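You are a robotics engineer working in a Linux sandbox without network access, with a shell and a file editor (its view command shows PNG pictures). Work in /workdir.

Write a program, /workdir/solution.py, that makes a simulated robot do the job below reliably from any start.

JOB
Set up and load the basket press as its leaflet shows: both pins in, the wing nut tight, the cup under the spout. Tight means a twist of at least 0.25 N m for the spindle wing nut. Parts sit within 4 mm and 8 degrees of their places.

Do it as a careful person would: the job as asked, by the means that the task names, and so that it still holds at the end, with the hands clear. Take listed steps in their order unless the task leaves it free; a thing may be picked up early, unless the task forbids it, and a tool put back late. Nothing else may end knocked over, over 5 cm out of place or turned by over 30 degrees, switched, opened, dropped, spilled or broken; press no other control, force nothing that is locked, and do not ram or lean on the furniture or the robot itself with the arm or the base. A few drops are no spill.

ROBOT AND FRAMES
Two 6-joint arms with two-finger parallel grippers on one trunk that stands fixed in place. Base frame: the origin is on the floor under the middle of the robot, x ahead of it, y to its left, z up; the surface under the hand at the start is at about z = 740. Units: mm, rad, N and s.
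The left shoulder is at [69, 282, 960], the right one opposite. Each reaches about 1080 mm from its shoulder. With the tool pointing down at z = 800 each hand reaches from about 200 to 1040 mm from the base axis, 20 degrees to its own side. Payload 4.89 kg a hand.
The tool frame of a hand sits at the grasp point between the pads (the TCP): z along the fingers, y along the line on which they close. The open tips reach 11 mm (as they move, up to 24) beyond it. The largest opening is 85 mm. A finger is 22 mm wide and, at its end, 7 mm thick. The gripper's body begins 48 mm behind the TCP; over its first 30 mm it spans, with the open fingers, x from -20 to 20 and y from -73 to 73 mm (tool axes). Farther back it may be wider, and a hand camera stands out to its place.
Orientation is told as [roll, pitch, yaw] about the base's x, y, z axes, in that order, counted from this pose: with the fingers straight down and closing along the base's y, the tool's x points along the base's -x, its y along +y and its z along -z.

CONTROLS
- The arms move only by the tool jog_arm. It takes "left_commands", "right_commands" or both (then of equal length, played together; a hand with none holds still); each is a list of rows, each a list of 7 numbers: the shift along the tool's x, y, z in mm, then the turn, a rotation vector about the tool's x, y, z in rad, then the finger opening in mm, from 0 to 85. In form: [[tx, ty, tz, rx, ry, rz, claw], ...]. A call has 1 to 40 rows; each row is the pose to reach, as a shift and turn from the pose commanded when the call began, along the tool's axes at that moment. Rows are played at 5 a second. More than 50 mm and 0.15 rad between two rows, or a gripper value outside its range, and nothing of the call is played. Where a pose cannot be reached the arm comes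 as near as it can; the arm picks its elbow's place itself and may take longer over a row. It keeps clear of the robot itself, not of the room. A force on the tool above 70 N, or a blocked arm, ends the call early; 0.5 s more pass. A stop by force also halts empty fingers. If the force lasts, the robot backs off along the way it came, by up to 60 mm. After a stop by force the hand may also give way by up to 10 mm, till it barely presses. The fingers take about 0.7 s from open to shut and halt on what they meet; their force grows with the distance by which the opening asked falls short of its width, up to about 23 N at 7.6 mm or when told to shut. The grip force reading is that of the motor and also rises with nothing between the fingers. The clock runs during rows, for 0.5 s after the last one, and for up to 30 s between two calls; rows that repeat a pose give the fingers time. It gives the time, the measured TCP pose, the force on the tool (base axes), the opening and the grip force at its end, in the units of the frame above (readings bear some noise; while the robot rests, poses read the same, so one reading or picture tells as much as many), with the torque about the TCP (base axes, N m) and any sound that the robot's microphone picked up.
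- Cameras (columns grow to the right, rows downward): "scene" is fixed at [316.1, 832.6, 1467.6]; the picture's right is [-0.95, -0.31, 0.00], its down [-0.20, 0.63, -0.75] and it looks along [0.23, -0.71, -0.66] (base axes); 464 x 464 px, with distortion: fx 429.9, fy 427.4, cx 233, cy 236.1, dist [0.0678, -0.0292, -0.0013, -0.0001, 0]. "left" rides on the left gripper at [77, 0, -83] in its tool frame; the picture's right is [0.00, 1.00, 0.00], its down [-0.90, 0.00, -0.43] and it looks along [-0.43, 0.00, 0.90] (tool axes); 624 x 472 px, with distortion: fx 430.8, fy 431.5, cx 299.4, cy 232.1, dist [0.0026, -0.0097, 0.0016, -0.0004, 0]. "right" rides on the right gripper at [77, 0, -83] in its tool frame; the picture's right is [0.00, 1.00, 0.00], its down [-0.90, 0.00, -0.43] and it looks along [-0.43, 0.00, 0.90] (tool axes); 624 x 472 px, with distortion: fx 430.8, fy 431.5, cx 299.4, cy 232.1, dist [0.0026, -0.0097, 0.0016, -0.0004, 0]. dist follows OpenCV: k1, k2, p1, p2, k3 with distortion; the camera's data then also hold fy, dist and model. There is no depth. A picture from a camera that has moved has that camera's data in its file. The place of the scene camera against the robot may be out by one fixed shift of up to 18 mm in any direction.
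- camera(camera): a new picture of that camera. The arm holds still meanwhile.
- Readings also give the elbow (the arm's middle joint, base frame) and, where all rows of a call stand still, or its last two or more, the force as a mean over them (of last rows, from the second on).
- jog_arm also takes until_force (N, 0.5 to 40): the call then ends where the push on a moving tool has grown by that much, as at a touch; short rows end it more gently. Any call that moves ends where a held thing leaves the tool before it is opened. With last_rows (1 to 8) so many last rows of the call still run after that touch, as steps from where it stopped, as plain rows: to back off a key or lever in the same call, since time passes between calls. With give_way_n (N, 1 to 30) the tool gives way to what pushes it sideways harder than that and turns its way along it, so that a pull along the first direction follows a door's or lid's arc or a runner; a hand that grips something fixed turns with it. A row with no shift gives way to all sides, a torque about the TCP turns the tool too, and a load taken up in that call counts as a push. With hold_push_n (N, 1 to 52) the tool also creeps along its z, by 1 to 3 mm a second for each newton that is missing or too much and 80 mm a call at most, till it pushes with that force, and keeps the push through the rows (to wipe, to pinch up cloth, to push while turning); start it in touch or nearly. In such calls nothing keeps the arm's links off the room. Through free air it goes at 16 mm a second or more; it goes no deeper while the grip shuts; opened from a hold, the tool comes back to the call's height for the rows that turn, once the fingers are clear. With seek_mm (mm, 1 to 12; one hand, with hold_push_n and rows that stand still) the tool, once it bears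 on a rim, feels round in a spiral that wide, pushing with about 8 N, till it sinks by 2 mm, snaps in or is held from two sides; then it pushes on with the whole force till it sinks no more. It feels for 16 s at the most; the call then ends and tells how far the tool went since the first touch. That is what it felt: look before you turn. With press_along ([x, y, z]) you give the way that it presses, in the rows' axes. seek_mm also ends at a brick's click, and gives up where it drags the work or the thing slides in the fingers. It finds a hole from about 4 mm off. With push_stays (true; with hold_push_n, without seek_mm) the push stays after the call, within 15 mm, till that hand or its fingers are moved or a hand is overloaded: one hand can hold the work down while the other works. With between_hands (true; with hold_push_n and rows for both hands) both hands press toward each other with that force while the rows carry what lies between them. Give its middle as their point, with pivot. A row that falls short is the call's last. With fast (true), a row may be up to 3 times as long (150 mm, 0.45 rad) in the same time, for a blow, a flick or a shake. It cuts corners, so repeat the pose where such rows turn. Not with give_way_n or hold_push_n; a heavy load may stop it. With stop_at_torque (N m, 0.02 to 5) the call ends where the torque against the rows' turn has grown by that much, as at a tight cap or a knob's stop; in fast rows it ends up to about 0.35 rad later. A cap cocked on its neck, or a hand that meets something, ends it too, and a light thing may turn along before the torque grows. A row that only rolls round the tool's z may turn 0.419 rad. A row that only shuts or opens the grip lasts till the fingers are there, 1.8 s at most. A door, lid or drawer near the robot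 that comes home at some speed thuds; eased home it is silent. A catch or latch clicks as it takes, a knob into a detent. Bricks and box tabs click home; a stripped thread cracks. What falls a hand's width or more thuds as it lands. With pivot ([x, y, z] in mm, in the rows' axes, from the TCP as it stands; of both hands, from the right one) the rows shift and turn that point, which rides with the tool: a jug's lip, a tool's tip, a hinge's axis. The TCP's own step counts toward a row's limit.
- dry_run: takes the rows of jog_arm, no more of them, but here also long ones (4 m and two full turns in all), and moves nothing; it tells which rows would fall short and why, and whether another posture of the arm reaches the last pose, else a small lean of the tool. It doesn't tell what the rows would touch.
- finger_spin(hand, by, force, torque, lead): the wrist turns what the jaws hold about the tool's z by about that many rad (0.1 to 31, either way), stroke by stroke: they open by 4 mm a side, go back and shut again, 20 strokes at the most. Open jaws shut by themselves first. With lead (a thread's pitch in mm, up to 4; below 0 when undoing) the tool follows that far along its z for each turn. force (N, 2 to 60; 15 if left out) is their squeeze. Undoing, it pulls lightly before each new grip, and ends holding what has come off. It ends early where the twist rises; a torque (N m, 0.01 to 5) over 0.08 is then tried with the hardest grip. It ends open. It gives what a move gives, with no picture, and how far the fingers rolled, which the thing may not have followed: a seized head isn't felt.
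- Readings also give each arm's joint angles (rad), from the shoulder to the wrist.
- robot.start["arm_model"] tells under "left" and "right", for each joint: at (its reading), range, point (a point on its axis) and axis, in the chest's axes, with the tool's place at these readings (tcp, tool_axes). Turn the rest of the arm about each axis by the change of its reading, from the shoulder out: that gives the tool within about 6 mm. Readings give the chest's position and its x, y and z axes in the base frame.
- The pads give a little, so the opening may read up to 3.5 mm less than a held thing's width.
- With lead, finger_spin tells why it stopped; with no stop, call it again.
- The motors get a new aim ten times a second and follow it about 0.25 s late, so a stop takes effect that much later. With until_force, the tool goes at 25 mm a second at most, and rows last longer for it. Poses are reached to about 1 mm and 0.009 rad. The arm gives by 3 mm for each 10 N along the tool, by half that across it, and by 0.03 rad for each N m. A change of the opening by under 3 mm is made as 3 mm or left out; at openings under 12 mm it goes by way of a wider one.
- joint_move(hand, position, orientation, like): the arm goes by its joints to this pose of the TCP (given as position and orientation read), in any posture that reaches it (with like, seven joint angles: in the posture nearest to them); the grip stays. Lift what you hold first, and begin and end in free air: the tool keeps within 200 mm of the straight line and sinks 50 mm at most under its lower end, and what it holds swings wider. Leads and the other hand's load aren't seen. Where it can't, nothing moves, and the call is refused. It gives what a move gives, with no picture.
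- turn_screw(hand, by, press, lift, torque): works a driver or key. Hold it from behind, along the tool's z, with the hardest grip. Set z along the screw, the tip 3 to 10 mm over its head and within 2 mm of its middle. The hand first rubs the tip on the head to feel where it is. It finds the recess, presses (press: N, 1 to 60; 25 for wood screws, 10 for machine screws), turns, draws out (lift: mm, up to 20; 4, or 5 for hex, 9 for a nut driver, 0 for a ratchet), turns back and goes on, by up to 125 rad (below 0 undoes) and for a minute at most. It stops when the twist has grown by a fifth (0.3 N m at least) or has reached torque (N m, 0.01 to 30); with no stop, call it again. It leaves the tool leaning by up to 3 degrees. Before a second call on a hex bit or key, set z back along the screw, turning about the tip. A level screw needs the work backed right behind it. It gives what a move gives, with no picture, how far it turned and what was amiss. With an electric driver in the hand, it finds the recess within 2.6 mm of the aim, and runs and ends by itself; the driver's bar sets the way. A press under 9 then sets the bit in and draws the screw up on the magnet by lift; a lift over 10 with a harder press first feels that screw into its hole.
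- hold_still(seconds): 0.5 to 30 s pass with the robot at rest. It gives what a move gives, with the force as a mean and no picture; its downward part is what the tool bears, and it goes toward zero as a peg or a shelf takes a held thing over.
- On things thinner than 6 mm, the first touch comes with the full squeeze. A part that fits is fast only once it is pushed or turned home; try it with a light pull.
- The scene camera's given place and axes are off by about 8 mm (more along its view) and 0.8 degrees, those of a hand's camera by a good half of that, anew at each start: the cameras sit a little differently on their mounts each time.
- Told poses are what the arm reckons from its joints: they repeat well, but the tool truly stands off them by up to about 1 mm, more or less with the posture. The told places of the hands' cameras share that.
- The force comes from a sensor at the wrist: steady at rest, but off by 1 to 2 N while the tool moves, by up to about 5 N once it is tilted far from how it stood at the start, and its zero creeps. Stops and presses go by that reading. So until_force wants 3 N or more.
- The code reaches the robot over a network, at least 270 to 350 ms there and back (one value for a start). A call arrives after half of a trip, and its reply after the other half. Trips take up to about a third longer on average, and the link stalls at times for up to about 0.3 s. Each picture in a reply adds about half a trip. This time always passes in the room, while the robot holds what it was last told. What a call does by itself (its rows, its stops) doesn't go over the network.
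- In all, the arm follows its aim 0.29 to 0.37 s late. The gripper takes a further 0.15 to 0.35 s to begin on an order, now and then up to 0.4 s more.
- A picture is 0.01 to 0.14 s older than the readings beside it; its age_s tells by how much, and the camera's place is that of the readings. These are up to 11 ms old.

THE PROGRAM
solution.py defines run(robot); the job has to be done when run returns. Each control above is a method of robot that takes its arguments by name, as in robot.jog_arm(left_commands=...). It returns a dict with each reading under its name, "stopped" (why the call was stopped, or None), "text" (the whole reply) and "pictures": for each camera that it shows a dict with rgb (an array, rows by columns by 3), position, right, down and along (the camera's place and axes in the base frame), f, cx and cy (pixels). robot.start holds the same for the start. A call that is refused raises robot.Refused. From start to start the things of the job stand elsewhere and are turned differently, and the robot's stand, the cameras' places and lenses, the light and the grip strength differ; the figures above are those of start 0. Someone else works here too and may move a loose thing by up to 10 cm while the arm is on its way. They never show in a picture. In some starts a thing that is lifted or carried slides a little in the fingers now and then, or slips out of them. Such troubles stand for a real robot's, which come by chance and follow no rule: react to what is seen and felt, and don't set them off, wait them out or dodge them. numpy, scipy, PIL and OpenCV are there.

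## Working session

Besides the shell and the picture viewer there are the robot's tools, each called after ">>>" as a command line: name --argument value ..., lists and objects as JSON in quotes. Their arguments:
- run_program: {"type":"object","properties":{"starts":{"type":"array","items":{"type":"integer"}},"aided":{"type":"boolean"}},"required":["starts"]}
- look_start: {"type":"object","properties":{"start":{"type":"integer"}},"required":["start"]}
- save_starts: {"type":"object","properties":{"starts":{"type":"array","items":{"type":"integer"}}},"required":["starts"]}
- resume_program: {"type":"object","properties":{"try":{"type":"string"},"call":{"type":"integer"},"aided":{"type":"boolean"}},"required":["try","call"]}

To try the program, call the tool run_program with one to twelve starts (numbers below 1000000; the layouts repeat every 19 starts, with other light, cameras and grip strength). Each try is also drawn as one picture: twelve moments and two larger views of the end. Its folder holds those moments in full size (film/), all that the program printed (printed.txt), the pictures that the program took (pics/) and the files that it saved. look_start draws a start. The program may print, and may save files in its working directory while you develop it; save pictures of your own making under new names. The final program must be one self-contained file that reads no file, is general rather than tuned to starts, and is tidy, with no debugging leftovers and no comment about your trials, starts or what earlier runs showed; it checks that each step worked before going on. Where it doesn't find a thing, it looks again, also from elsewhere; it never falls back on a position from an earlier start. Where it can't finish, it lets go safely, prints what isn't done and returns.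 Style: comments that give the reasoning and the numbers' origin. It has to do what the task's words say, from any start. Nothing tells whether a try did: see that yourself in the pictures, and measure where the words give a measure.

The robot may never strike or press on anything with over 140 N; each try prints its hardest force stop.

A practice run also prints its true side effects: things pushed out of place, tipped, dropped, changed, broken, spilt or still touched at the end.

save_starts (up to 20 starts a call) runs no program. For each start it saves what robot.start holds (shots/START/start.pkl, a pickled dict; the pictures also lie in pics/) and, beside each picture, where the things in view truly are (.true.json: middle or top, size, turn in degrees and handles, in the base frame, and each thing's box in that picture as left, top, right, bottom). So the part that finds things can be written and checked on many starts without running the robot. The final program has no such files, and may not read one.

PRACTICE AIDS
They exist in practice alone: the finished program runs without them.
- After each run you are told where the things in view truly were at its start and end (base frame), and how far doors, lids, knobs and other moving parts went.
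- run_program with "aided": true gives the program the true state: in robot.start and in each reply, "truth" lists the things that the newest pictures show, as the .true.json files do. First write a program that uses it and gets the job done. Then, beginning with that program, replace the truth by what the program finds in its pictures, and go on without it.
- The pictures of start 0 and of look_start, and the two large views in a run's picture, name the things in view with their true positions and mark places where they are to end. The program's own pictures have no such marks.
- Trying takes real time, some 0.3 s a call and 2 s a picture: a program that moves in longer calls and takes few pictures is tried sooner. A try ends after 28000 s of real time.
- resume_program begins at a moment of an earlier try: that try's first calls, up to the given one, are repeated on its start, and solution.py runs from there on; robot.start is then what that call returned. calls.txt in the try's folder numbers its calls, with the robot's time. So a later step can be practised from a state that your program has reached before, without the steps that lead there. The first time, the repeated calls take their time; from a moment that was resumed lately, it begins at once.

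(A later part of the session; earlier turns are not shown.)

```bash
cd /workdir && cat src/a_geom.py src/b_shape.py src/c_kit.py
```

```text
import contextlib
import copy
import functools
import heapq
import itertools

import cv2
import numpy as np
from scipy import ndimage
from scipy.spatial.distance import cdist
from scipy.spatial.transform import Rotation

# --------------------------------------------------------------------------------------
# Poses: 4 x 4 matrices, mm and rad.
# --------------------------------------------------------------------------------------
UP = np.array([0.0, 0.0, 1.0])
TOOL_DOWN = np.diag([-1.0, 1.0, -1.0, 1.0])  # the tool's axes at roll = pitch = yaw = 0


def pose(position=(0, 0, 0), turn=(0, 0, 0)):
    """A pose from a position and a rotation vector."""
    T = np.eye(4)
    T[:3, :3] = cv2.Rodrigues(np.array(turn, float))[0]
    T[:3, 3] = position
    return T


def flat(x=0.0, y=0.0, z=0.0, yaw=0.0):
    """An upright pose."""
    return pose((x, y, z), (0, 0, yaw))


def inv(T):
    out = np.eye(4)
    out[:3, :3] = T[:3, :3].T
    out[:3, 3] = -T[:3, :3].T @ T[:3, 3]
    return out


def apply(T, points):
    return np.asarray(points, float) @ T[:3, :3].T + T[:3, 3]


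def shifted(T, by):
    """The pose moved along the base's axes."""
    out = T.copy()
    out[:3, 3] += by
    return out


def turn_of(T):
    return Rotation.from_matrix(T[:3, :3]).as_rotvec()


def twist_of(T):
    return np.r_[T[:3, 3], turn_of(T)]


def yaw_of(T):
    return np.arctan2(T[1, 0] - T[0, 1], T[0, 0] + T[1, 1])


def tilt_of(T):
    return np.arccos(np.clip(T[2, 2], -1, 1))


def wrap(angle, period=2 * np.pi):
    return (angle + period / 2) % period - period / 2


def unit(v):
    v = np.asarray(v, float)
    return v / np.maximum(np.linalg.norm(v, axis=-1, keepdims=True), 1e-9)


def gap(A, B):
    """Distance and angle between two poses."""
    D = inv(A) @ B
    return np.linalg.norm(D[:3, 3]), np.linalg.norm(turn_of(D))


def between(A, B, share):
    """The pose part of the way from A to B: straight line, steady turn."""
    D = inv(A) @ B
    return A @ pose(D[:3, 3] * share, turn_of(D) * share)


def steps(A, B, step):
    """Poses from A on to B, at most step mm and 0.12 rad apart."""
    distance, angle = gap(A, B)
    count = int(max(distance / step, angle / 0.12)) + 1
    return [between(A, B, (k + 1) / count) for k in range(count)]


# --------------------------------------------------------------------------------------
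# Shapes: every thing is a few upright solids, which give both its edges and its bulk.
# --------------------------------------------------------------------------------------
def arc(radius, start, end, centre=(0, 0), count=12):
    angles = np.linspace(start, end, count)
    return np.c_[np.cos(angles), np.sin(angles)] * radius + centre


def disc(radius, x=0.0, y=0.0):
    count = int(np.clip(1.5 * radius, 20, 72))
    return arc(radius, 0, 2 * np.pi, (x, y), count + 1)[:-1]


def box(x0, x1, y0, y1):
    return np.array([(x0, y0), (x1, y0), (x1, y1), (x0, y1)], float)


def turned(outline, angle):
    c, s = np.cos(angle), np.sin(angle)
    return outline @ np.array([[c, s], [-s, c]])


def inset(outline, by):
    """The outline with every side moved inward."""
    along = unit(np.roll(outline, -1, 0) - outline)
    before = np.roll(along, 1, 0)
    corner = (along + before) / (1 + (along * before).sum(1))[:, None]
    return outline + by * corner[:, ::-1] * (-1, 1)


class Solid:
    """An outline (counter-clockwise) drawn upward through levels, perhaps with a hole.

    A level is a height, or a height and how far the outline is drawn in there.
    edges names the edges that show in a picture: t(op), b(ottom), s(ides).
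    """

    def __init__(self, outline, *levels, hole=None, edges="tbs"):
        self.outline, self.hole, self.edges = outline, hole, edges
        self.levels = [level if isinstance(level, tuple) else (level, 0.0) for level in levels]

    def edge_rows(self, step):
        """Per edge point: place, direction, and the normals of the two faces that meet there."""
        rows = []

        def add(starts, ends, face_a, face_b):
            for a, b, first, second in zip(starts, ends, face_a, face_b):
                count = max(1, int(np.linalg.norm(b - a) / step + 0.37))
                for share in (np.arange(count) + 0.5) / count:
                    rows.append((*(a + share * (b - a)), *unit(b - a), *first, *second))

        for loop in (self.outline, self.hole):
            if loop is None:
                continue
            outer = loop is self.outline
            rings = [np.c_[inset(loop, by) if outer else loop[::-1], np.full(len(loop), z)]
                     for z, by in self.levels]
            cap = np.tile(UP, (len(loop), 1))
            faces = [unit(np.cross(np.roll(low, -1, 0) - low, high - low))
                     for low, high in zip(rings, rings[1:])]
            for k, (ring, below, above) in enumerate(zip(rings, [-cap] + faces, faces + [cap])):
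                place = "b" if k == 0 else "t" if k == len(faces) else "s"
                if place in self.edges and (outer or place == "t"):
                    add(ring, np.roll(ring, -1, 0), below, above)
            if outer and "s" in self.edges:
                for low, high, face in zip(rings, rings[1:], faces):
                    add(low, high, face, np.roll(face, 1, 0))
        return rows


class Shape:
    PAD = 30.0  # the distance maps reach this far round the shape

    def __init__(self, *solids, step=2.0, cell=0.5, by_hue=False):
        self.solids, self.cell, self.by_hue = solids, cell, by_hue
        rows = np.array([row for solid in solids for row in solid.edge_rows(step)]).reshape(-1, 12)
        self.points, self.along, self.face_a, self.face_b = np.split(rows, 4, axis=1)
        self.sharp = (self.face_a * self.face_b).sum(1) < 0.6  # faces over 53 degrees apart

        # The bulk: one slab between each two levels, as a map of distances to its outline.
        slabs = [(inset(s.outline, max(a[1], b[1])), s.hole, a[0], b[0])
                 for s in solids for a, b in zip(s.levels, s.levels[1:])]
        self.bottoms, self.tops = np.array([slab[2:] for slab in slabs], float).T
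        corners = np.vstack([slab[0] for slab in slabs])
        self.low = np.r_[corners.min(0), self.bottoms.min()]
        self.high = np.r_[corners.max(0), self.tops.max()]
        self.middle = (self.low + self.high) / 2
        self.radius = np.linalg.norm(self.high - self.low) / 2
        self.origin = self.low[:2] - self.PAD
        size = np.ceil((self.high[:2] + self.PAD - self.origin) / cell).astype(int)
        self.maps = np.empty((*size, len(slabs)), np.float32)
        for k, (outline, hole, _, _) in enumerate(slabs):
            mask = np.zeros(size[::-1], np.uint8)
            for loop, value in ((outline, 1), (hole, 0)):
                if loop is not None:
                    cells = np.round((loop - self.origin) / cell * 16).astype(np.int32)
                    cv2.fillPoly(mask, [cells], value, shift=4)
            outside, inside = (cv2.distanceTransform(m, cv2.DIST_L2, cv2.DIST_MASK_PRECISE)
                               for m in (1 - mask, mask))
            self.maps[..., k] = (outside - np.maximum(inside - 1, 0)).T * cell
        # For sight lines: a bit per slab, by place and by height. The slabs are shrunk a
        # little so that an edge does not hide itself.
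        bits = 1 << np.arange(len(slabs))
        heights = np.arange(self.low[2], self.high[2] + cell, cell)[:, None]
        self.place_bits = (self.maps < -0.5 * cell) @ bits
        self.height_bits = ((heights >= self.bottoms) & (heights <= self.tops)) @ bits
        self.height_bits[[0, -1]] = 0

    def distance(self, points):
        """Distance of points (in the shape's frame) from the bulk; below 0 inside."""
        cells = np.round((points[:, :2] - self.origin) / self.cell).astype(int)
        held = np.clip(cells, 0, np.array(self.maps.shape[:2]) - 1)
        side = self.maps[held[:, 0], held[:, 1]] + np.hypot(*(cells - held).T)[:, None] * self.cell
        height = np.maximum(self.bottoms - points[:, 2:], points[:, 2:] - self.tops)
        outside = np.hypot(np.maximum(side, 0), np.maximum(height, 0))
        return (outside + np.minimum(np.maximum(side, height), 0)).min(1)

    def hides(self, points, eye):
        """Which points the bulk hides from the eye (all in the shape's frame)."""
        length = np.linalg.norm(eye - points, axis=1)
        way = unit(eye - points) + 1e-9
        near, far = (self.low - points) / way, (self.high - points) / way
        enter = np.maximum(np.minimum(near, far).max(1), 2 * self.cell)
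        leave = np.minimum(np.maximum(near, far).min(1), length)
        hidden = enter < leave
        if hidden.any():
            enter, leave = enter[hidden, None], leave[hidden, None]
            along = np.minimum(enter + np.arange(0, (leave - enter).max(), 2 * self.cell), leave)
            samples = points[hidden, None] + way[hidden, None] * along[..., None]
            x, y, z = np.moveaxis((samples - (*self.origin, self.low[2])) / self.cell + 0.5, -1, 0).astype(int)
            hidden[hidden] = (self.place_bits[x, y] & self.height_bits.take(z, mode="clip")).any(1)
        return hidden

    def seen_from(self, eye):
        """Indices of the edge points that show: creases, and the outlines of round faces."""
        way = eye - self.points
        a, b = (way * self.face_a).sum(1) > 0, (way * self.face_b).sum(1) > 0
        index = np.flatnonzero(np.where(self.sharp, a | b, a != b))
        return index[~self.hides(self.points[index], eye)]


# --------------------------------------------------------------------------------------
# The kit, in mm. The sizes were measured by fitting these shapes to close pictures.
# The press's frame lies on the table under the spindle, with x away from the spout.
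# --------------------------------------------------------------------------------------
TABLE = 740.0  # the table's height in the base frame, as the task gives it
BASE_TOP, FLOOR, POST_TOP, SPINDLE_TOP = 6.0, 65.5, 111.5, 196.0
POST_Y, CUP_X, CUP_LEVEL = 77.0, -116.6, 8.0
HALF_HEIGHT, BAG_HEIGHT, BOARD_HEIGHT, BLOCK_HEIGHT, PLATE_HEIGHT = 72.0, 52.0, 14.0, 26.0, 22.0
BLACK_LUG_TOP, SILVER_LUG_TOP = 53.5, 61.0
PIN_SHAFT, PIN_HEAD = 32.0, 17.5
RIM = FLOOR + HALF_HEIGHT

PRESS = Shape(
    Solid(box(-146.4, 92.3, -104, 104), 0, BASE_TOP, edges="t"),
    *(Solid(disc(5.4, x, y), BASE_TOP, 11, edges="t") for x in (-135.9, 80.2) for y in (-93, 93)),
    Solid(disc(27.7, -116.9), BASE_TOP, 7.4, hole=disc(24.2, -116.9), edges="t"),
    Solid(np.vstack([arc(72, -2.93, 2.93, count=68), arc(68.9, 2.93, -2.93, count=68)]),
          FLOOR, 74.6, edges="t"),
    Solid(disc(72), FLOOR - 3, FLOOR, edges=""),
    Solid(box(-101.6, -68, -14.6, 14.6), FLOOR - 3, 72, edges="t"),
    *(Solid(disc(7.5, 0, y), BASE_TOP, POST_TOP, hole=disc(3.35, 0, y), edges="ts")
      for y in (-POST_Y, POST_Y)),
    Solid(disc(6.9), FLOOR, SPINDLE_TOP - 4, (SPINDLE_TOP + 0.3, 1.8), edges="ts"),
    step=3.0)


def basket_half(lug_top):
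    """Ten staves, two hoops, two lugs; x runs from the basket's axis to the middle stave gap."""
    staves = [Solid(turned(box(53.6, 58.9, -6.55, 6.55), (k - 4.5) * np.pi / 10), 0, 71.6, edges="ts")
              for k in range(10)]
    hoop = np.vstack([arc(60.3, -1.53, 1.53, count=40), arc(58.6, 1.53, -1.53, count=40)])
    lugs = [Solid(disc(8.1, 0, y), lug_top - 6.7, lug_top, hole=disc(3.45, 0, y), edges="tb")
            for y in (-POST_Y, POST_Y)]
    return Shape(*staves, Solid(hoop, 10.4, 24.4, edges="tb"), Solid(hoop, 47.3, 61.3, edges="tb"), *lugs)


def mirrored(half_outline):
    """A whole outline from its half with y >= 0."""
    upper = np.array(half_outline, float)
    return np.vstack([upper[:-1], upper[:0:-1] * (1, -1)])


# The cloth shines grey toward its outline, so that only the hue shows where a bag ends.
BAG = Shape(Solid(
    mirrored([(50, 0), (49.2, 8.3), (47, 16.8), (43.4, 24.8), (38, 32.2), (31.3, 39), (23.2, 44.1), (15.4, 46.6),
              (8.7, 46.8), (4.3, 43.4), (2.1, 37.1), (1.2, 28), (0.7, 19), (1.4, 12.8), (4.4, 7.7), (7.4, 3.7),
              (8.4, 0)]),
    (0, 8), (3, 4), (9, 0.9), 22, (41, 0.6), (46.5, 2.6), (50, 5.3), (BAG_HEIGHT, 8)), step=3.0, by_hue=True)
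BOARD = Shape(Solid(np.vstack([arc(50.2, -1.553, 1.553, count=40), arc(8.6, 1.466, -1.466, count=10)]),
                    0, BOARD_HEIGHT))
BLOCK = Shape(Solid(box(-36.2, 36.2, -10.4, 10.4), 0.3, BLOCK_HEIGHT - 0.3))
PLATE = Shape(Solid(disc(33.9), 0, 8.2, hole=disc(7.9), edges="tb"),
              Solid(disc(16), 8.2, PLATE_HEIGHT, hole=disc(7.9)))
NUT = Shape(Solid(disc(14.2), 0, 22, hole=disc(7.4)),
            Solid(box(13.3, 29.6, -3.8, 3.8), 4.7, 22.8), Solid(box(-29.6, -13.3, -3.8, 3.8), 4.7, 22.8))
CUP = Shape(Solid(disc(24), (0, 2.8), (14, 1.9), (28, 0.9), 41.5, hole=disc(22.5)))
PIN = Shape(Solid(disc(6.9), 0.3, PIN_HEAD - 0.8, (PIN_HEAD - 0.2, 0.45)),
            Solid(disc(2.9), (-PIN_SHAFT, 1.5), 5 - PIN_SHAFT, 0, edges="bs"), step=1.5, cell=0.25)
PIN_BLOCK = Shape(Solid(box(-45, 0, -18, 18), 0, 22, hole=disc(3.8, -25), edges="t"),
                  Solid(box(0, 45, -18, 18), 0, 22, hole=disc(3.8, 25), edges="t"))
# A leaflet's easel, drawn lying on its side: a panel that leans back by 30 degrees, a foot
# plate, and the room between them, where its struts stand.
EASEL = Shape(Solid(np.array([(0, 0), (3, 0), (152, 264), (150, 265)], float), -210, 210),
              Solid(box(0, 193, 0, 2), -210, 210),
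              Solid(np.array([(3, 0), (193, 0), (151, 262)], float), -195, 195, edges=""), step=8, cell=1.0)
```

```bash
cd /workdir && cat src/d_vision.py src/e_find.py
```

```text
# --------------------------------------------------------------------------------------
# Seeing: a shape's pose is fitted to the edges in pictures.
# --------------------------------------------------------------------------------------
EDGE_FLOOR = 4.0  # grey levels per pixel: a weaker slope is grain or a soft shadow
HUE_WEIGHTS = (50, 0, 150)  # turn a tint into about as many grey levels


def tint(colour):
    """Brightness, redness and blueness as logarithms, so that light and cast only add to them."""
    red, green, blue = np.moveaxis(np.log(np.maximum(colour, 0) + 8.0), -1, 0)
    return np.stack([(red + green + blue) / 3, red - green, blue - green], -1)


class Lens:
    """What a hand's told poses are off by, and how its camera sees the table.

    offset: how the camera truly sits on its mount. zeros: what each joint's reading is off by.
    """

    def __init__(self):
        self.offset, self.zeros, self.wood = np.eye(4), np.zeros(6), np.zeros(3)

    def correction(self, screws):
        """From told to true poses, in a posture whose joints move the hand by these screws."""
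        twist = screws @ self.zeros
        return pose(twist[:3], twist[3:])


class View:
    """A picture, its camera, and the robot's own parts that stand in it."""

    def __init__(self, picture, lens, screws, blockers=()):
        self.lens, self.screws, self.blockers = lens, screws, list(blockers)
        self.image = cv2.GaussianBlur(np.asarray(picture["rgb"], np.float32), (0, 0), 0.7)
        self.size = np.array(self.image.shape[1::-1])
        self.focal = np.array([picture["f"], picture.get("fy", picture["f"])], float)
        self.centre = np.array([picture["cx"], picture["cy"]], float)
        self.bend = np.array(picture.get("dist", np.zeros(5)), float)
        u, _, vt = np.linalg.svd(np.array([picture[axis] for axis in ("right", "down", "along")], float).T)
        self.told = np.eye(4)
        self.told[:3, :3], self.told[:3, 3] = u @ vt, picture["position"]

    @property
    def pose(self):
        return self.lens.correction(self.screws) @ self.told @ self.lens.offset

    @property
    def eye(self):
        return self.pose[:3, 3]

    def coarser(self, times):
        """This view with pixels that are so many times as wide."""
        view = copy.copy(self)
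        view.image = cv2.resize(self.image, None, fx=1 / times, fy=1 / times, interpolation=cv2.INTER_AREA)
        view.size = np.array(view.image.shape[1::-1])
        view.focal, view.centre = self.focal / times, (self.centre + 0.5) / times - 0.5
        return view

    def project(self, points):
        local = apply(inv(self.pose), points)
        depth = np.maximum(local[..., 2], 1e-3)
        x, y = local[..., 0] / depth, local[..., 1] / depth
        r2 = np.minimum(x * x + y * y, 1.5)  # the lens model folds back far outside the picture
        k1, k2, p1, p2, k3 = self.bend
        radial = 1 + r2 * (k1 + r2 * (k2 + r2 * k3))
        inside = r2 < 1.5
        bent = np.stack([x * radial + inside * (2 * p1 * x * y + p2 * (r2 + 2 * x * x)),
                         y * radial + inside * (p1 * (r2 + 2 * y * y) + 2 * p2 * x * y)], -1)
        return bent * self.focal + self.centre

    def frames(self, pixels, border=3):
        return ((pixels > border) & (pixels < self.size - 1 - border)).all(-1)

    def shows(self, points, others=()):
        """Which points lie in the picture and behind none of the (shape, pose) pairs."""
        shown = self.frames(self.project(points))
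        for shape, T in self.blockers + list(others):
            if shown.any():
                back = inv(T)
                shown[shown] = ~shape.hides(apply(back, points[shown]), apply(back, self.eye))
        return shown

    def open_pixels(self, others=()):
        """A mask of the picture without its border, the fingers and the given (shape, pose) pairs."""
        mask = np.pad(np.ones(self.size[::-1] - 2, np.uint8), 1)
        for shape, T in self.blockers + list(others):
            for solid in shape.solids:
                corners = apply(T, [(*xy, z) for xy in solid.outline for z, _ in solid.levels])
                rods = np.linspace(corners[:, None], corners[None], 5).reshape(-1, 3)
                ahead = rods[apply(inv(self.pose), rods)[:, 2] > 10]
                if len(ahead):
                    pixels = np.clip(self.project(ahead), -2e4, 2e4).astype(np.int32)
                    cv2.fillConvexPoly(mask, cv2.convexHull(pixels), 0)
        return cv2.erode(mask, np.ones((7, 7), np.uint8))

    def tints(self, points):
        """The tints at rows of points, against the table's."""
        return tint(self.sample(self.project(points))) - self.lens.wood

    def sample(self, pixels):
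        return cv2.remap(self.image, pixels.astype(np.float32), None, cv2.INTER_CUBIC,
                         borderMode=cv2.BORDER_REPLICATE)


class Edges:
    """A shape's edge points in one view, with the picture's slope across each of them."""
    STEP = 0.5  # pixels

    def __init__(self, view, shape, T, reach, others=()):
        index = shape.seen_from(apply(inv(T), view.eye))
        index = index[::len(index) // 900 + 1]
        points = apply(T, shape.points[index])
        pixels = view.project(points)
        along = view.project(points + shape.along[index] @ T[:3, :3].T) - pixels
        camera = view.pose
        local = apply(inv(camera), points)
        scale = view.focal[0] / np.maximum(local[:, 2], 1)
        # An edge that points at the camera says nothing.
        keep = view.shows(points, others) & (np.linalg.norm(along, axis=1) > 0.2 * scale)
        self.points, self.count = points[keep], int(keep.sum())
        pixels, along, local = pixels[keep], unit(along[keep]), local[keep]
        across = along[:, ::-1] * (1, -1)
        # How many pixels the edge moves across itself for 1 mm along each base axis.
        lean = -(across * local[:, :2]).sum(1) / local[:, 2]
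        self.pull = np.c_[across, lean] @ camera[:3, :3].T * scale[keep, None]
        self.offsets = np.arange(-reach, reach + self.STEP / 2, self.STEP)
        self.slope = np.zeros((self.count, len(self.offsets)))
        if self.count:
            spots = np.arange(-reach - self.STEP, reach + 1.5 * self.STEP, self.STEP)
            line = pixels[:, None] + across[:, None] * spots[:, None]
            colours = sum(view.sample(line + k * along[:, None]) for k in (-1, 0, 1)) / 3
            if shape.by_hue:
                colours = tint(colours) * HUE_WEIGHTS
            self.slope = np.linalg.norm(colours[:, 2:] - colours[:, :-2], axis=2)
        self.peaks = np.zeros(self.slope.shape, bool)
        middle = self.slope[:, 1:-1]
        self.peaks[:, 1:-1] = (middle >= self.slope[:, :-2]) & (middle > self.slope[:, 2:]) & (middle > EDGE_FLOOR)
        self.strength = self.peaks * self.slope ** 2 / (self.slope ** 2 + (2.5 * EDGE_FLOOR) ** 2)

    def jacobian(self, frame):
        """Pixels across each edge per shift and turn of the shape along the axes of a frame."""
        return np.hstack([self.pull @ frame[:3, :3],
                          np.cross(self.points - frame[:3, 3], self.pull) @ frame[:3, :3]])

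    def nearest(self, width):
        """Offset (pixels) and strength of the likeliest edge at each point."""
        best = (self.strength * np.exp(-0.5 * (self.offsets / width) ** 2)).argmax(1)
        k, rows = np.clip(best, 1, len(self.offsets) - 2), np.arange(self.count)
        a, b, c = (self.slope[rows, k + i] for i in (-1, 0, 1))
        fine = np.clip(0.5 * (a - c) / np.minimum(a - 2 * b + c, -1e-6), -1, 1)
        return self.offsets[k] + fine * self.STEP, self.strength[rows, best]


def nudged(T, frame, twist):
    """The pose shifted and turned along the axes of a frame."""
    return frame @ pose(twist[:3], twist[3:]) @ inv(frame) @ T


def robust_solve(jacobian, offsets, weights, width, spread, drift=0.0):
    """Least squares that ignores offsets far over width; spread and drift are the prior."""
    step = np.zeros(jacobian.shape[1])
    for _ in range(6):
        # Neighbouring points share their errors, so each counts a quarter.
        w = 0.25 * weights / (1 + ((offsets - jacobian @ step) / width) ** 2) ** 2
        step = np.linalg.solve(jacobian.T @ (jacobian * w[:, None]) + np.diag(spread ** -2.0),
                               jacobian.T @ (w * offsets) - drift / spread ** 2)
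    return step


def coarse_search(edges, frame, spread):
    """The twist within about two spreads that lays most of the shape on edges."""
    jacobian = np.vstack([e.jacobian(frame) for e in edges])
    strength = np.vstack([e.strength for e in edges])
    thin = len(jacobian) // 400 + 1
    jacobian, strength = jacobian[::thin], strength[::thin]
    rng, rows = np.random.default_rng(0), np.arange(len(jacobian))
    tries = np.zeros((1, 6))
    for scatter, blur in ((1.0, 2.5), (0.4, 2.0), (0.2, 1.3), (0.08, 0.9)):
        soft = ndimage.gaussian_filter1d(strength, blur / Edges.STEP, axis=1, mode="constant")
        soft = np.minimum(soft * 2.5 * blur / Edges.STEP, 1)
        soft[:, [0, -1]] = 0
        tries = np.vstack([tries, tries[rng.integers(len(tries), size=2000)]
                           + rng.normal(size=(2000, 6)) * spread * scatter])
        cells = np.rint((tries @ jacobian.T - edges[0].offsets[0]) / Edges.STEP).astype(int)
        scores = soft[rows, np.clip(cells, 0, soft.shape[1] - 1)].mean(1)
        tries = tries[np.argsort(0.002 * ((tries / spread) ** 2).sum(1) - scores)[:25]]
    return tries[0]


def fit(shape, guess, views, spread, others=(), axes=None):
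    """The shape's pose near a guess, and the share of its edges that the pictures bear out.

    spread: how far off the guess may be (3 x mm, 3 x rad) along the axes of the pose
    `axes`, or else along the base's axes through the shape's middle.
    """
    spread = np.array(spread, float)
    frame = pose(apply(guess, shape.middle)) if axes is None else axes
    if shape.by_hue:  # hue is grainy and cloth is lumpy: a pixel need not be finer than 0.9 mm
        views = [view.coarser(max(1.0, 0.9 * view.focal[0] / np.linalg.norm(view.eye - frame[:3, 3]))) for view in views]
    edges = [Edges(view, shape, guess, 1, others) for view in views]
    views = [view for view, e in zip(views, edges) if e.count >= 12]
    if not views:
        return guess, 0.0
    swing = np.concatenate([np.linalg.norm(e.jacobian(frame) * spread, axis=1) for e in edges if e.count])
    reach = float(np.clip(np.ceil(2.5 * np.percentile(swing, 80)), 4, 45))
    twist = coarse_search([Edges(view, shape, guess, reach, others) for view in views], frame, spread)
    for reach in (4, 3, 2.5, 2.5):
        edges = [Edges(view, shape, nudged(guess, frame, twist), reach, others) for view in views]
        offsets, weights = np.hstack([e.nearest(reach / 2) for e in edges])
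        twist = twist + robust_solve(np.vstack([e.jacobian(frame) for e in edges]), offsets, weights,
                                     reach / 2.5, spread, twist)
    support = (weights * np.exp(-0.5 * offsets ** 2)).sum() / max(len(offsets), 12)
    return nudged(guess, frame, twist), float(support)


def calibrate(press, views, doubts):
    """Fit the press's pose and each hand's errors together; returns the pose and its support.

    Each view is first matched on its own, as far as doubt mm away. That finds the right edges
    even while the camera is still far off.
    """
    lenses = list(dict.fromkeys(view.lens for view in views))
    # The press stands level on the table. A camera is off by some 5 mm and half a degree, and
    # a joint by the 1.5 mrad that make a millimetre at the tool.
    spread = np.array([50, 50, 0.3, 1e-5, 1e-5, 1] + ([5, 5, 8] + [0.01] * 3 + [0.0015] * 6) * len(lenses))
    for doubt in doubts:
        frame, blocks, found = pose(apply(press, PRESS.middle)), [], []
        for view in views:
            seen = fit(PRESS, press, [view], [doubt] * 3 + [doubt / 600] * 3)[0] if doubt else press
            edges, slip = Edges(view, PRESS, seen, 2.5), inv(frame) @ seen @ inv(press) @ frame
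            block = np.zeros((edges.count, len(spread)))
            block[:, :6] = edges.jacobian(frame)
            column = 6 + 12 * lenses.index(view.lens)
            block[:, column:column + 12] = -np.c_[edges.jacobian(view.pose), edges.jacobian(np.eye(4)) @ view.screws]
            offsets, weights = edges.nearest(1.25)
            blocks.append(block)
            found.append((offsets + block[:, :6] @ twist_of(slip), weights * np.exp(-0.5 * offsets ** 2)))
        offsets, weights = np.hstack(found)
        drift = np.concatenate([(0, 0, press[2, 3] - TABLE, 0, 0, 0)]
                               + [np.r_[twist_of(lens.offset), lens.zeros] for lens in lenses])
        step = robust_solve(np.vstack(blocks), offsets, weights, 1.5 + 1.5 * doubt, spread, drift)
        press = nudged(press, frame, step[:6])
        for lens, change in zip(lenses, step[6:].reshape(-1, 12)):
            lens.offset, lens.zeros = lens.offset @ pose(change[:3], change[3:6]), lens.zeros + change[6:]
    return press, float(weights.sum() / max(len(weights), 12))


# --------------------------------------------------------------------------------------
# Finding: the pictures are laid out as maps of level planes, and each kind's outline is
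# slid and turned over the maps of the heights at which its edges lie.
# --------------------------------------------------------------------------------------
class Kind:
    """A sort of thing: its shape, how it rests on the table, and how often it repeats in a turn.

    patches: points on it, with the tint that they show against the table's and its scatter.
    bar: the least quality of a find. True ones have 0.4 to 0.75, look-alikes up to 0.4.
    """

    def __init__(self, name, shape, patches, repeats=1, rest=np.eye(4), cell=2.0, bar=0.39):
        self.name, self.shape, self.patches, self.bar = name, shape, patches, bar
        self.repeats, self.rest, self.cell = repeats, rest, cell
        seen = shape.seen_from(apply(inv(rest), 3000 * UP))
        points, along = apply(rest, shape.points[seen]), shape.along[seen] @ rest[:3, :3].T
        points[:, 2] = np.round(points[:, 2] / (3 * cell)) * 3 * cell
        share = (points[:, 2] == points[:, 2:]).mean(1)
        keep = (np.abs(along[:, 2]) < 0.5) & (share > 0.1)  # level edges, at the main heights
        self.points, self.headings = points[keep], np.arctan2(along[keep, 1], along[keep, 0])

    def likeness(self, poses, views, masks):
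        """From 0 to 1 for each pose: how well the colours there suit this kind."""
        poses, result = np.array(poses), 1.0
        for spots, middle, scatter in self.patches:
            points = np.einsum("nij,kj->nki", poses[:, :3, :3], spots) + poses[:, None, :3, 3]
            total, count = 0.03, 0.1  # what no view shows is in doubt
            for view, mask in zip(views, masks):
                seen = cv2.remap(mask, view.project(points).astype(np.float32), None, cv2.INTER_NEAREST)
                misfit = (((view.tints(points) - middle) / scatter) ** 2).sum(2)
                total, count = total + (seen / (1 + misfit / 12) ** 2).mean(1), count + seen.mean(1)
            result = result * total / count
        return result ** (1 / len(self.patches))


def ring(radius, z, sweep=np.pi, y=0.0, count=10):
    return np.c_[arc(radius, -sweep, sweep, (0, y), count), np.full(count, z)]


def half_kind(name, lug_top, lug_tint):
    lugs = np.vstack([ring(5.8, lug_top, y=y) for y in (-POST_Y, POST_Y)])
    return Kind(name, basket_half(lug_top), [(lugs, lug_tint, (0.2, 0.06, 0.06))], cell=3.0, bar=0.3)


# The tints are medians over hand pictures in many lights. Glossy things scatter widely.
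GREY, GREY_SCATTER = (-0.18, 0.13), (0.05, 0.05)
BLACK_HALF = half_kind("black-hooped half", BLACK_LUG_TOP, (-0.35, -0.11, 0.11))
SILVER_HALF = half_kind("silver-hooped half", SILVER_LUG_TOP, (0.55, -0.2, 0.17))
MASH_BAG = Kind("mash bag", BAG, [(ring(radius, BAG_HEIGHT, 1.1), (-0.3, 0.2, 0.27), (0.2, 0.07, 0.04))
                                  for radius in (20, 36)], cell=3.0, bar=0.15)
HALF_MOON = Kind("half-moon board", BOARD, [(ring(30, BOARD_HEIGHT, 1.3), (0.45, -0.12, 0), (0.17, 0.06, 0.08))], cell=3.0)
PRESS_BLOCK = Kind("press block", BLOCK, [(np.linspace((-28, 0, 26), (28, 0, 26), 9), (-0.1, -0.05, 0.07), (0.4, 0.09, 0.06))]
                   + [(np.linspace((-30, y, 0), (30, y, 0), 9), (-0.2, 0, 0), (0.4, 0.06, 0.06)) for y in (-30, 30)], 2)
THRUST_PLATE = Kind("thrust plate", PLATE, [(ring(27, 8), (0.1, 0.38, 0.11), (0.35, 0.22, 0.05))], 0)
WING_NUT = Kind("wing nut", NUT, [(ring(11, 22), (-0.3, *GREY), (0.35, *GREY_SCATTER))], 2)
MUST_CUP = Kind("cup", CUP, [(ring(12, 32), (0.2, *GREY), (0.3, *GREY_SCATTER))], 0)
BASKET_PIN = Kind("pin", PIN, [(np.linspace((-2, -4, 9), (-2, 4, 9), 7), (0.2, 0, -0.45), (0.3, 0.1, 0.17)),
                               (np.linspace((0, 0, -24), (0, 0, -6), 7), (0.45, *GREY), (0.3, *GREY_SCATTER))],
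                  rest=pose((0, 0, 7), (0, np.pi / 2, 0)))
PIN_HOLDER = Kind("pin block", PIN_BLOCK, [(ring(12, 22), (0.42, -0.1, -0.03), (0.17, 0.06, 0.08))], 2)
THE_PRESS = Kind("press", PRESS, [(ring(40, FLOOR), (0.1, 0.4, 0.11), (0.4, 0.3, 0.08))], cell=5.0)
EASEL_REST = pose((-96.5, 0, 0), (np.pi / 2, 0, 0))


def best_turns(maps, points, values, cell, period):
    """Slide and turn points over the maps of their heights; per cell, the best sum and its yaw.

    values(yaw) gives the vector that each point is multiplied with.
    """
    radius = np.linalg.norm(points[:, :2], axis=1).max()
    half, turns = int(radius / cell) + 2, int(period * radius / (2 * cell)) + 1
    maps = {z: cv2.copyMakeBorder(field, *[half] * 4, cv2.BORDER_CONSTANT) for z, field in maps.items()}
    best, best_yaw = -np.inf, 0.0
    for yaw in np.arange(turns) * period / turns:
        cells, weights, score = np.rint(turned(points[:, :2], yaw) / cell).astype(int) + half, values(yaw), 0
        for z, field in maps.items():
            pattern, here = np.zeros((2 * half + 1, 2 * half + 1, *field.shape[2:]), np.float32), points[:, 2] == z
            np.add.at(pattern, tuple(cells[here].T), weights[here])
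            score = score + cv2.matchTemplate(field, pattern, cv2.TM_CCORR) / len(points)
        best, best_yaw = np.maximum(best, score), np.where(score > best, yaw, best_yaw)
    return best, best_yaw


class Chart:
    """Bird's-eye maps of the part of the table between two corners, made from several views."""

    def __init__(self, views, low, high, table, others=()):
        self.views, self.low, self.high, self.table, self.others = views, low, high, table, others
        self.masks = [view.open_pixels(others) for view in views]
        self.layers = {}

    def grid(self, cell, height=0.0):
        x, y = np.meshgrid(*(np.arange(self.low[k], self.high[k], cell) for k in (0, 1)), indexing="ij")
        return np.dstack([x, y, np.full(x.shape, self.table + height)])

    def laid_out(self, images, cell, height):
        """Each view's image on the plane at that height, and where on it the view has sight."""
        points = self.grid(cell, height)
        for view, image, mask in zip(self.views, images, self.masks):
            pixels = view.project(points).astype(np.float32)
            blur = 0.35 * cell * view.focal[0] / max(view.eye[2] - points[0, 0, 2], 100)
            yield (cv2.remap(cv2.GaussianBlur(image, (0, 0), blur), pixels, None, cv2.INTER_LINEAR),
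                   cv2.erode(cv2.remap(mask, pixels, None, cv2.INTER_NEAREST), None))

    def edges(self, cell, height):
        """Per cell the edge there, as a vector at twice its angle and at most 1 long."""
        if (cell, height) not in self.layers:
            total, count = 0, 0
            for colour, seen in self.laid_out([view.image for view in self.views], cell, height):
                x, y = (cv2.Sobel(colour, -1, *order, scale=1 / 8) for order in ((0, 1), (1, 0)))
                edge = np.dstack([(y * y - x * x).sum(2), -2 * (x * y).sum(2)])
                edge /= np.linalg.norm(edge, axis=2, keepdims=True) + (2.5 * EDGE_FLOOR) ** 2
                total, count = total + edge * seen[..., None], count + seen[..., None]
            self.layers[cell, height] = (total / np.maximum(count, 1)).astype(np.float32)
        return self.layers[cell, height]

    def matches(self, kind):
        """Poses of a kind on the table that suit the edges and the colours, the likeliest first."""
        def doubled(yaw):
            return np.c_[np.cos(2 * (kind.headings + yaw)), np.sin(2 * (kind.headings + yaw))]

        maps = {z: self.edges(kind.cell, z) for z in set(kind.points[:, 2])}
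        best, yaws = best_turns(maps, kind.points, doubled, kind.cell, kind.repeats and 2 * np.pi / kind.repeats)
        peaks = np.nonzero((best == ndimage.maximum_filter(best, 3)) & (best > 0.08))
        poses = [flat(*place, yaw) @ kind.rest for place, yaw in zip(self.grid(kind.cell)[peaks], yaws[peaks])]
        if not poses:
            return []
        scores = best[peaks] * kind.likeness(poses, self.views, self.masks)
        return [poses[k] for k in np.argsort(-scores)[:300] if scores[k] > 0.15 * scores.max()]

    def find(self, kind, others):
        """(quality, pose) of what looks like a kind and overlaps none of the others, the best first."""
        tried, found = [], []
        for guess in self.matches(kind):
            repeated = any(d < 10 and a < 0.3 for d, a in (gap(guess, T) for T in tried))
            if len(tried) < 10 and not repeated and not overlaps(kind.shape, guess, others):
                tried.append(guess)
                T, support = fit(kind.shape, guess, self.views, (1.5 * kind.cell, 1.5 * kind.cell, 0.01, 1e-5, 1e-5, 0.12), others)
                found.append((support * kind.likeness([T], self.views, self.masks)[0] ** 0.5, T))
        kept = []
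        for quality, T in sorted(found, key=lambda pair: -pair[0]):
            if not overlaps(kind.shape, T, others + [(kind.shape, U) for _, U in kept]):
                kept.append((quality, T))
        return kept

    def easel(self):
        """The pose of an easel that covers white paper and has table round it, or None."""
        cell, images = 10.0, []
        for view in self.views:
            bright, red, blue = np.moveaxis(tint(view.image) - view.lens.wood, -1, 0)
            paper, warm = (bright > 0.1) & (red < -0.14) & (blue > 0.09), (red > -0.08) & (blue < 0.07)
            images.append(np.float32(paper - 2.0 * warm))
        spots = [(x, 0) for x in range(10, 190, 35)] + [(z * 150 / 265, z) for z in (40, 80, 120, 160, 200, 250)]
        on = [(x, z, y) for x, z in spots for y in range(-200, 201, 20)]
        beside = [(x, 0, y) for x in (-15, 208) for y in range(-200, 201, 20)]
        beside += [(x, z, y) for x, z in spots for y in (-225, 225)]
        points, signs = np.round(apply(EASEL_REST, on + beside)), np.repeat((1, -1), (len(on), len(beside)))
        maps = {z: np.clip(sum(votes * seen for votes, seen in self.laid_out(images, cell, z)), -1, 1)
                for z in set(points[:, 2])}
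        best, yaws = best_turns(maps, points, lambda yaw: signs, cell, 2 * np.pi)
        peak = np.unravel_index(best.argmax(), best.shape)
        if best[peak] < 0.18:  # the table round any patch that is hidden gives about 0.1
            return None
        # The paper does not tell front from back; the edges do.
        fits = [fit(EASEL, flat(*self.grid(cell)[peak], yaws[peak] + turn) @ EASEL_REST, self.views,
                    (10, 10, 0.01, 1e-5, 1e-5, 0.05), self.others) for turn in (0, np.pi)]
        return max(fits, key=lambda pair: pair[1])[0]

    def bare(self, cell=4.0):
        """The places on the table, and how far from each the nearest edge or strange colour is."""
        odd, plain = 0, 0
        for view, (colour, seen) in zip(self.views, self.laid_out([view.image for view in self.views], cell, 0)):
            tints = tint(colour) - view.lens.wood
            slope = np.hypot(*np.gradient(tints[..., 0]))
            strange = (np.abs(tints[..., 1:]).max(2) > 0.09) | (slope > 0.1)
            odd, plain = odd + seen * strange, plain + seen * ~strange
        return self.grid(cell), ndimage.distance_transform_edt(np.pad(plain > odd, 1))[1:-1, 1:-1] * cell


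def overlaps(shape, T, others):
    """Whether a good part of the shape would lie in one of the (shape, pose) pairs, or the reverse."""
    def sunk(distances):
        return (distances < -1.5).mean() > 0.1 or (distances < 2).mean() > 0.5

    return any(sunk(a.distance(apply(D, b.points[::5])))
               for other, U in others
               if np.linalg.norm(apply(T, shape.middle) - apply(U, other.middle)) < shape.radius + other.radius
               for a, b, D in ((shape, other, inv(T) @ U), (other, shape, inv(U) @ T)))


def learn_wood(views, table):
    """Note each camera's tint of the table, which fills most of what it sees."""
    spots = np.array([(x, y, table) for x in range(400, 900, 10) for y in range(-450, 450, 10)])
    for lens in {view.lens for view in views}:
        seen = [view.sample(view.project(spots)[None])[0][view.shows(spots)] for view in views if view.lens is lens]
        lens.wood = tint(np.median(np.vstack(seen), 0))
```

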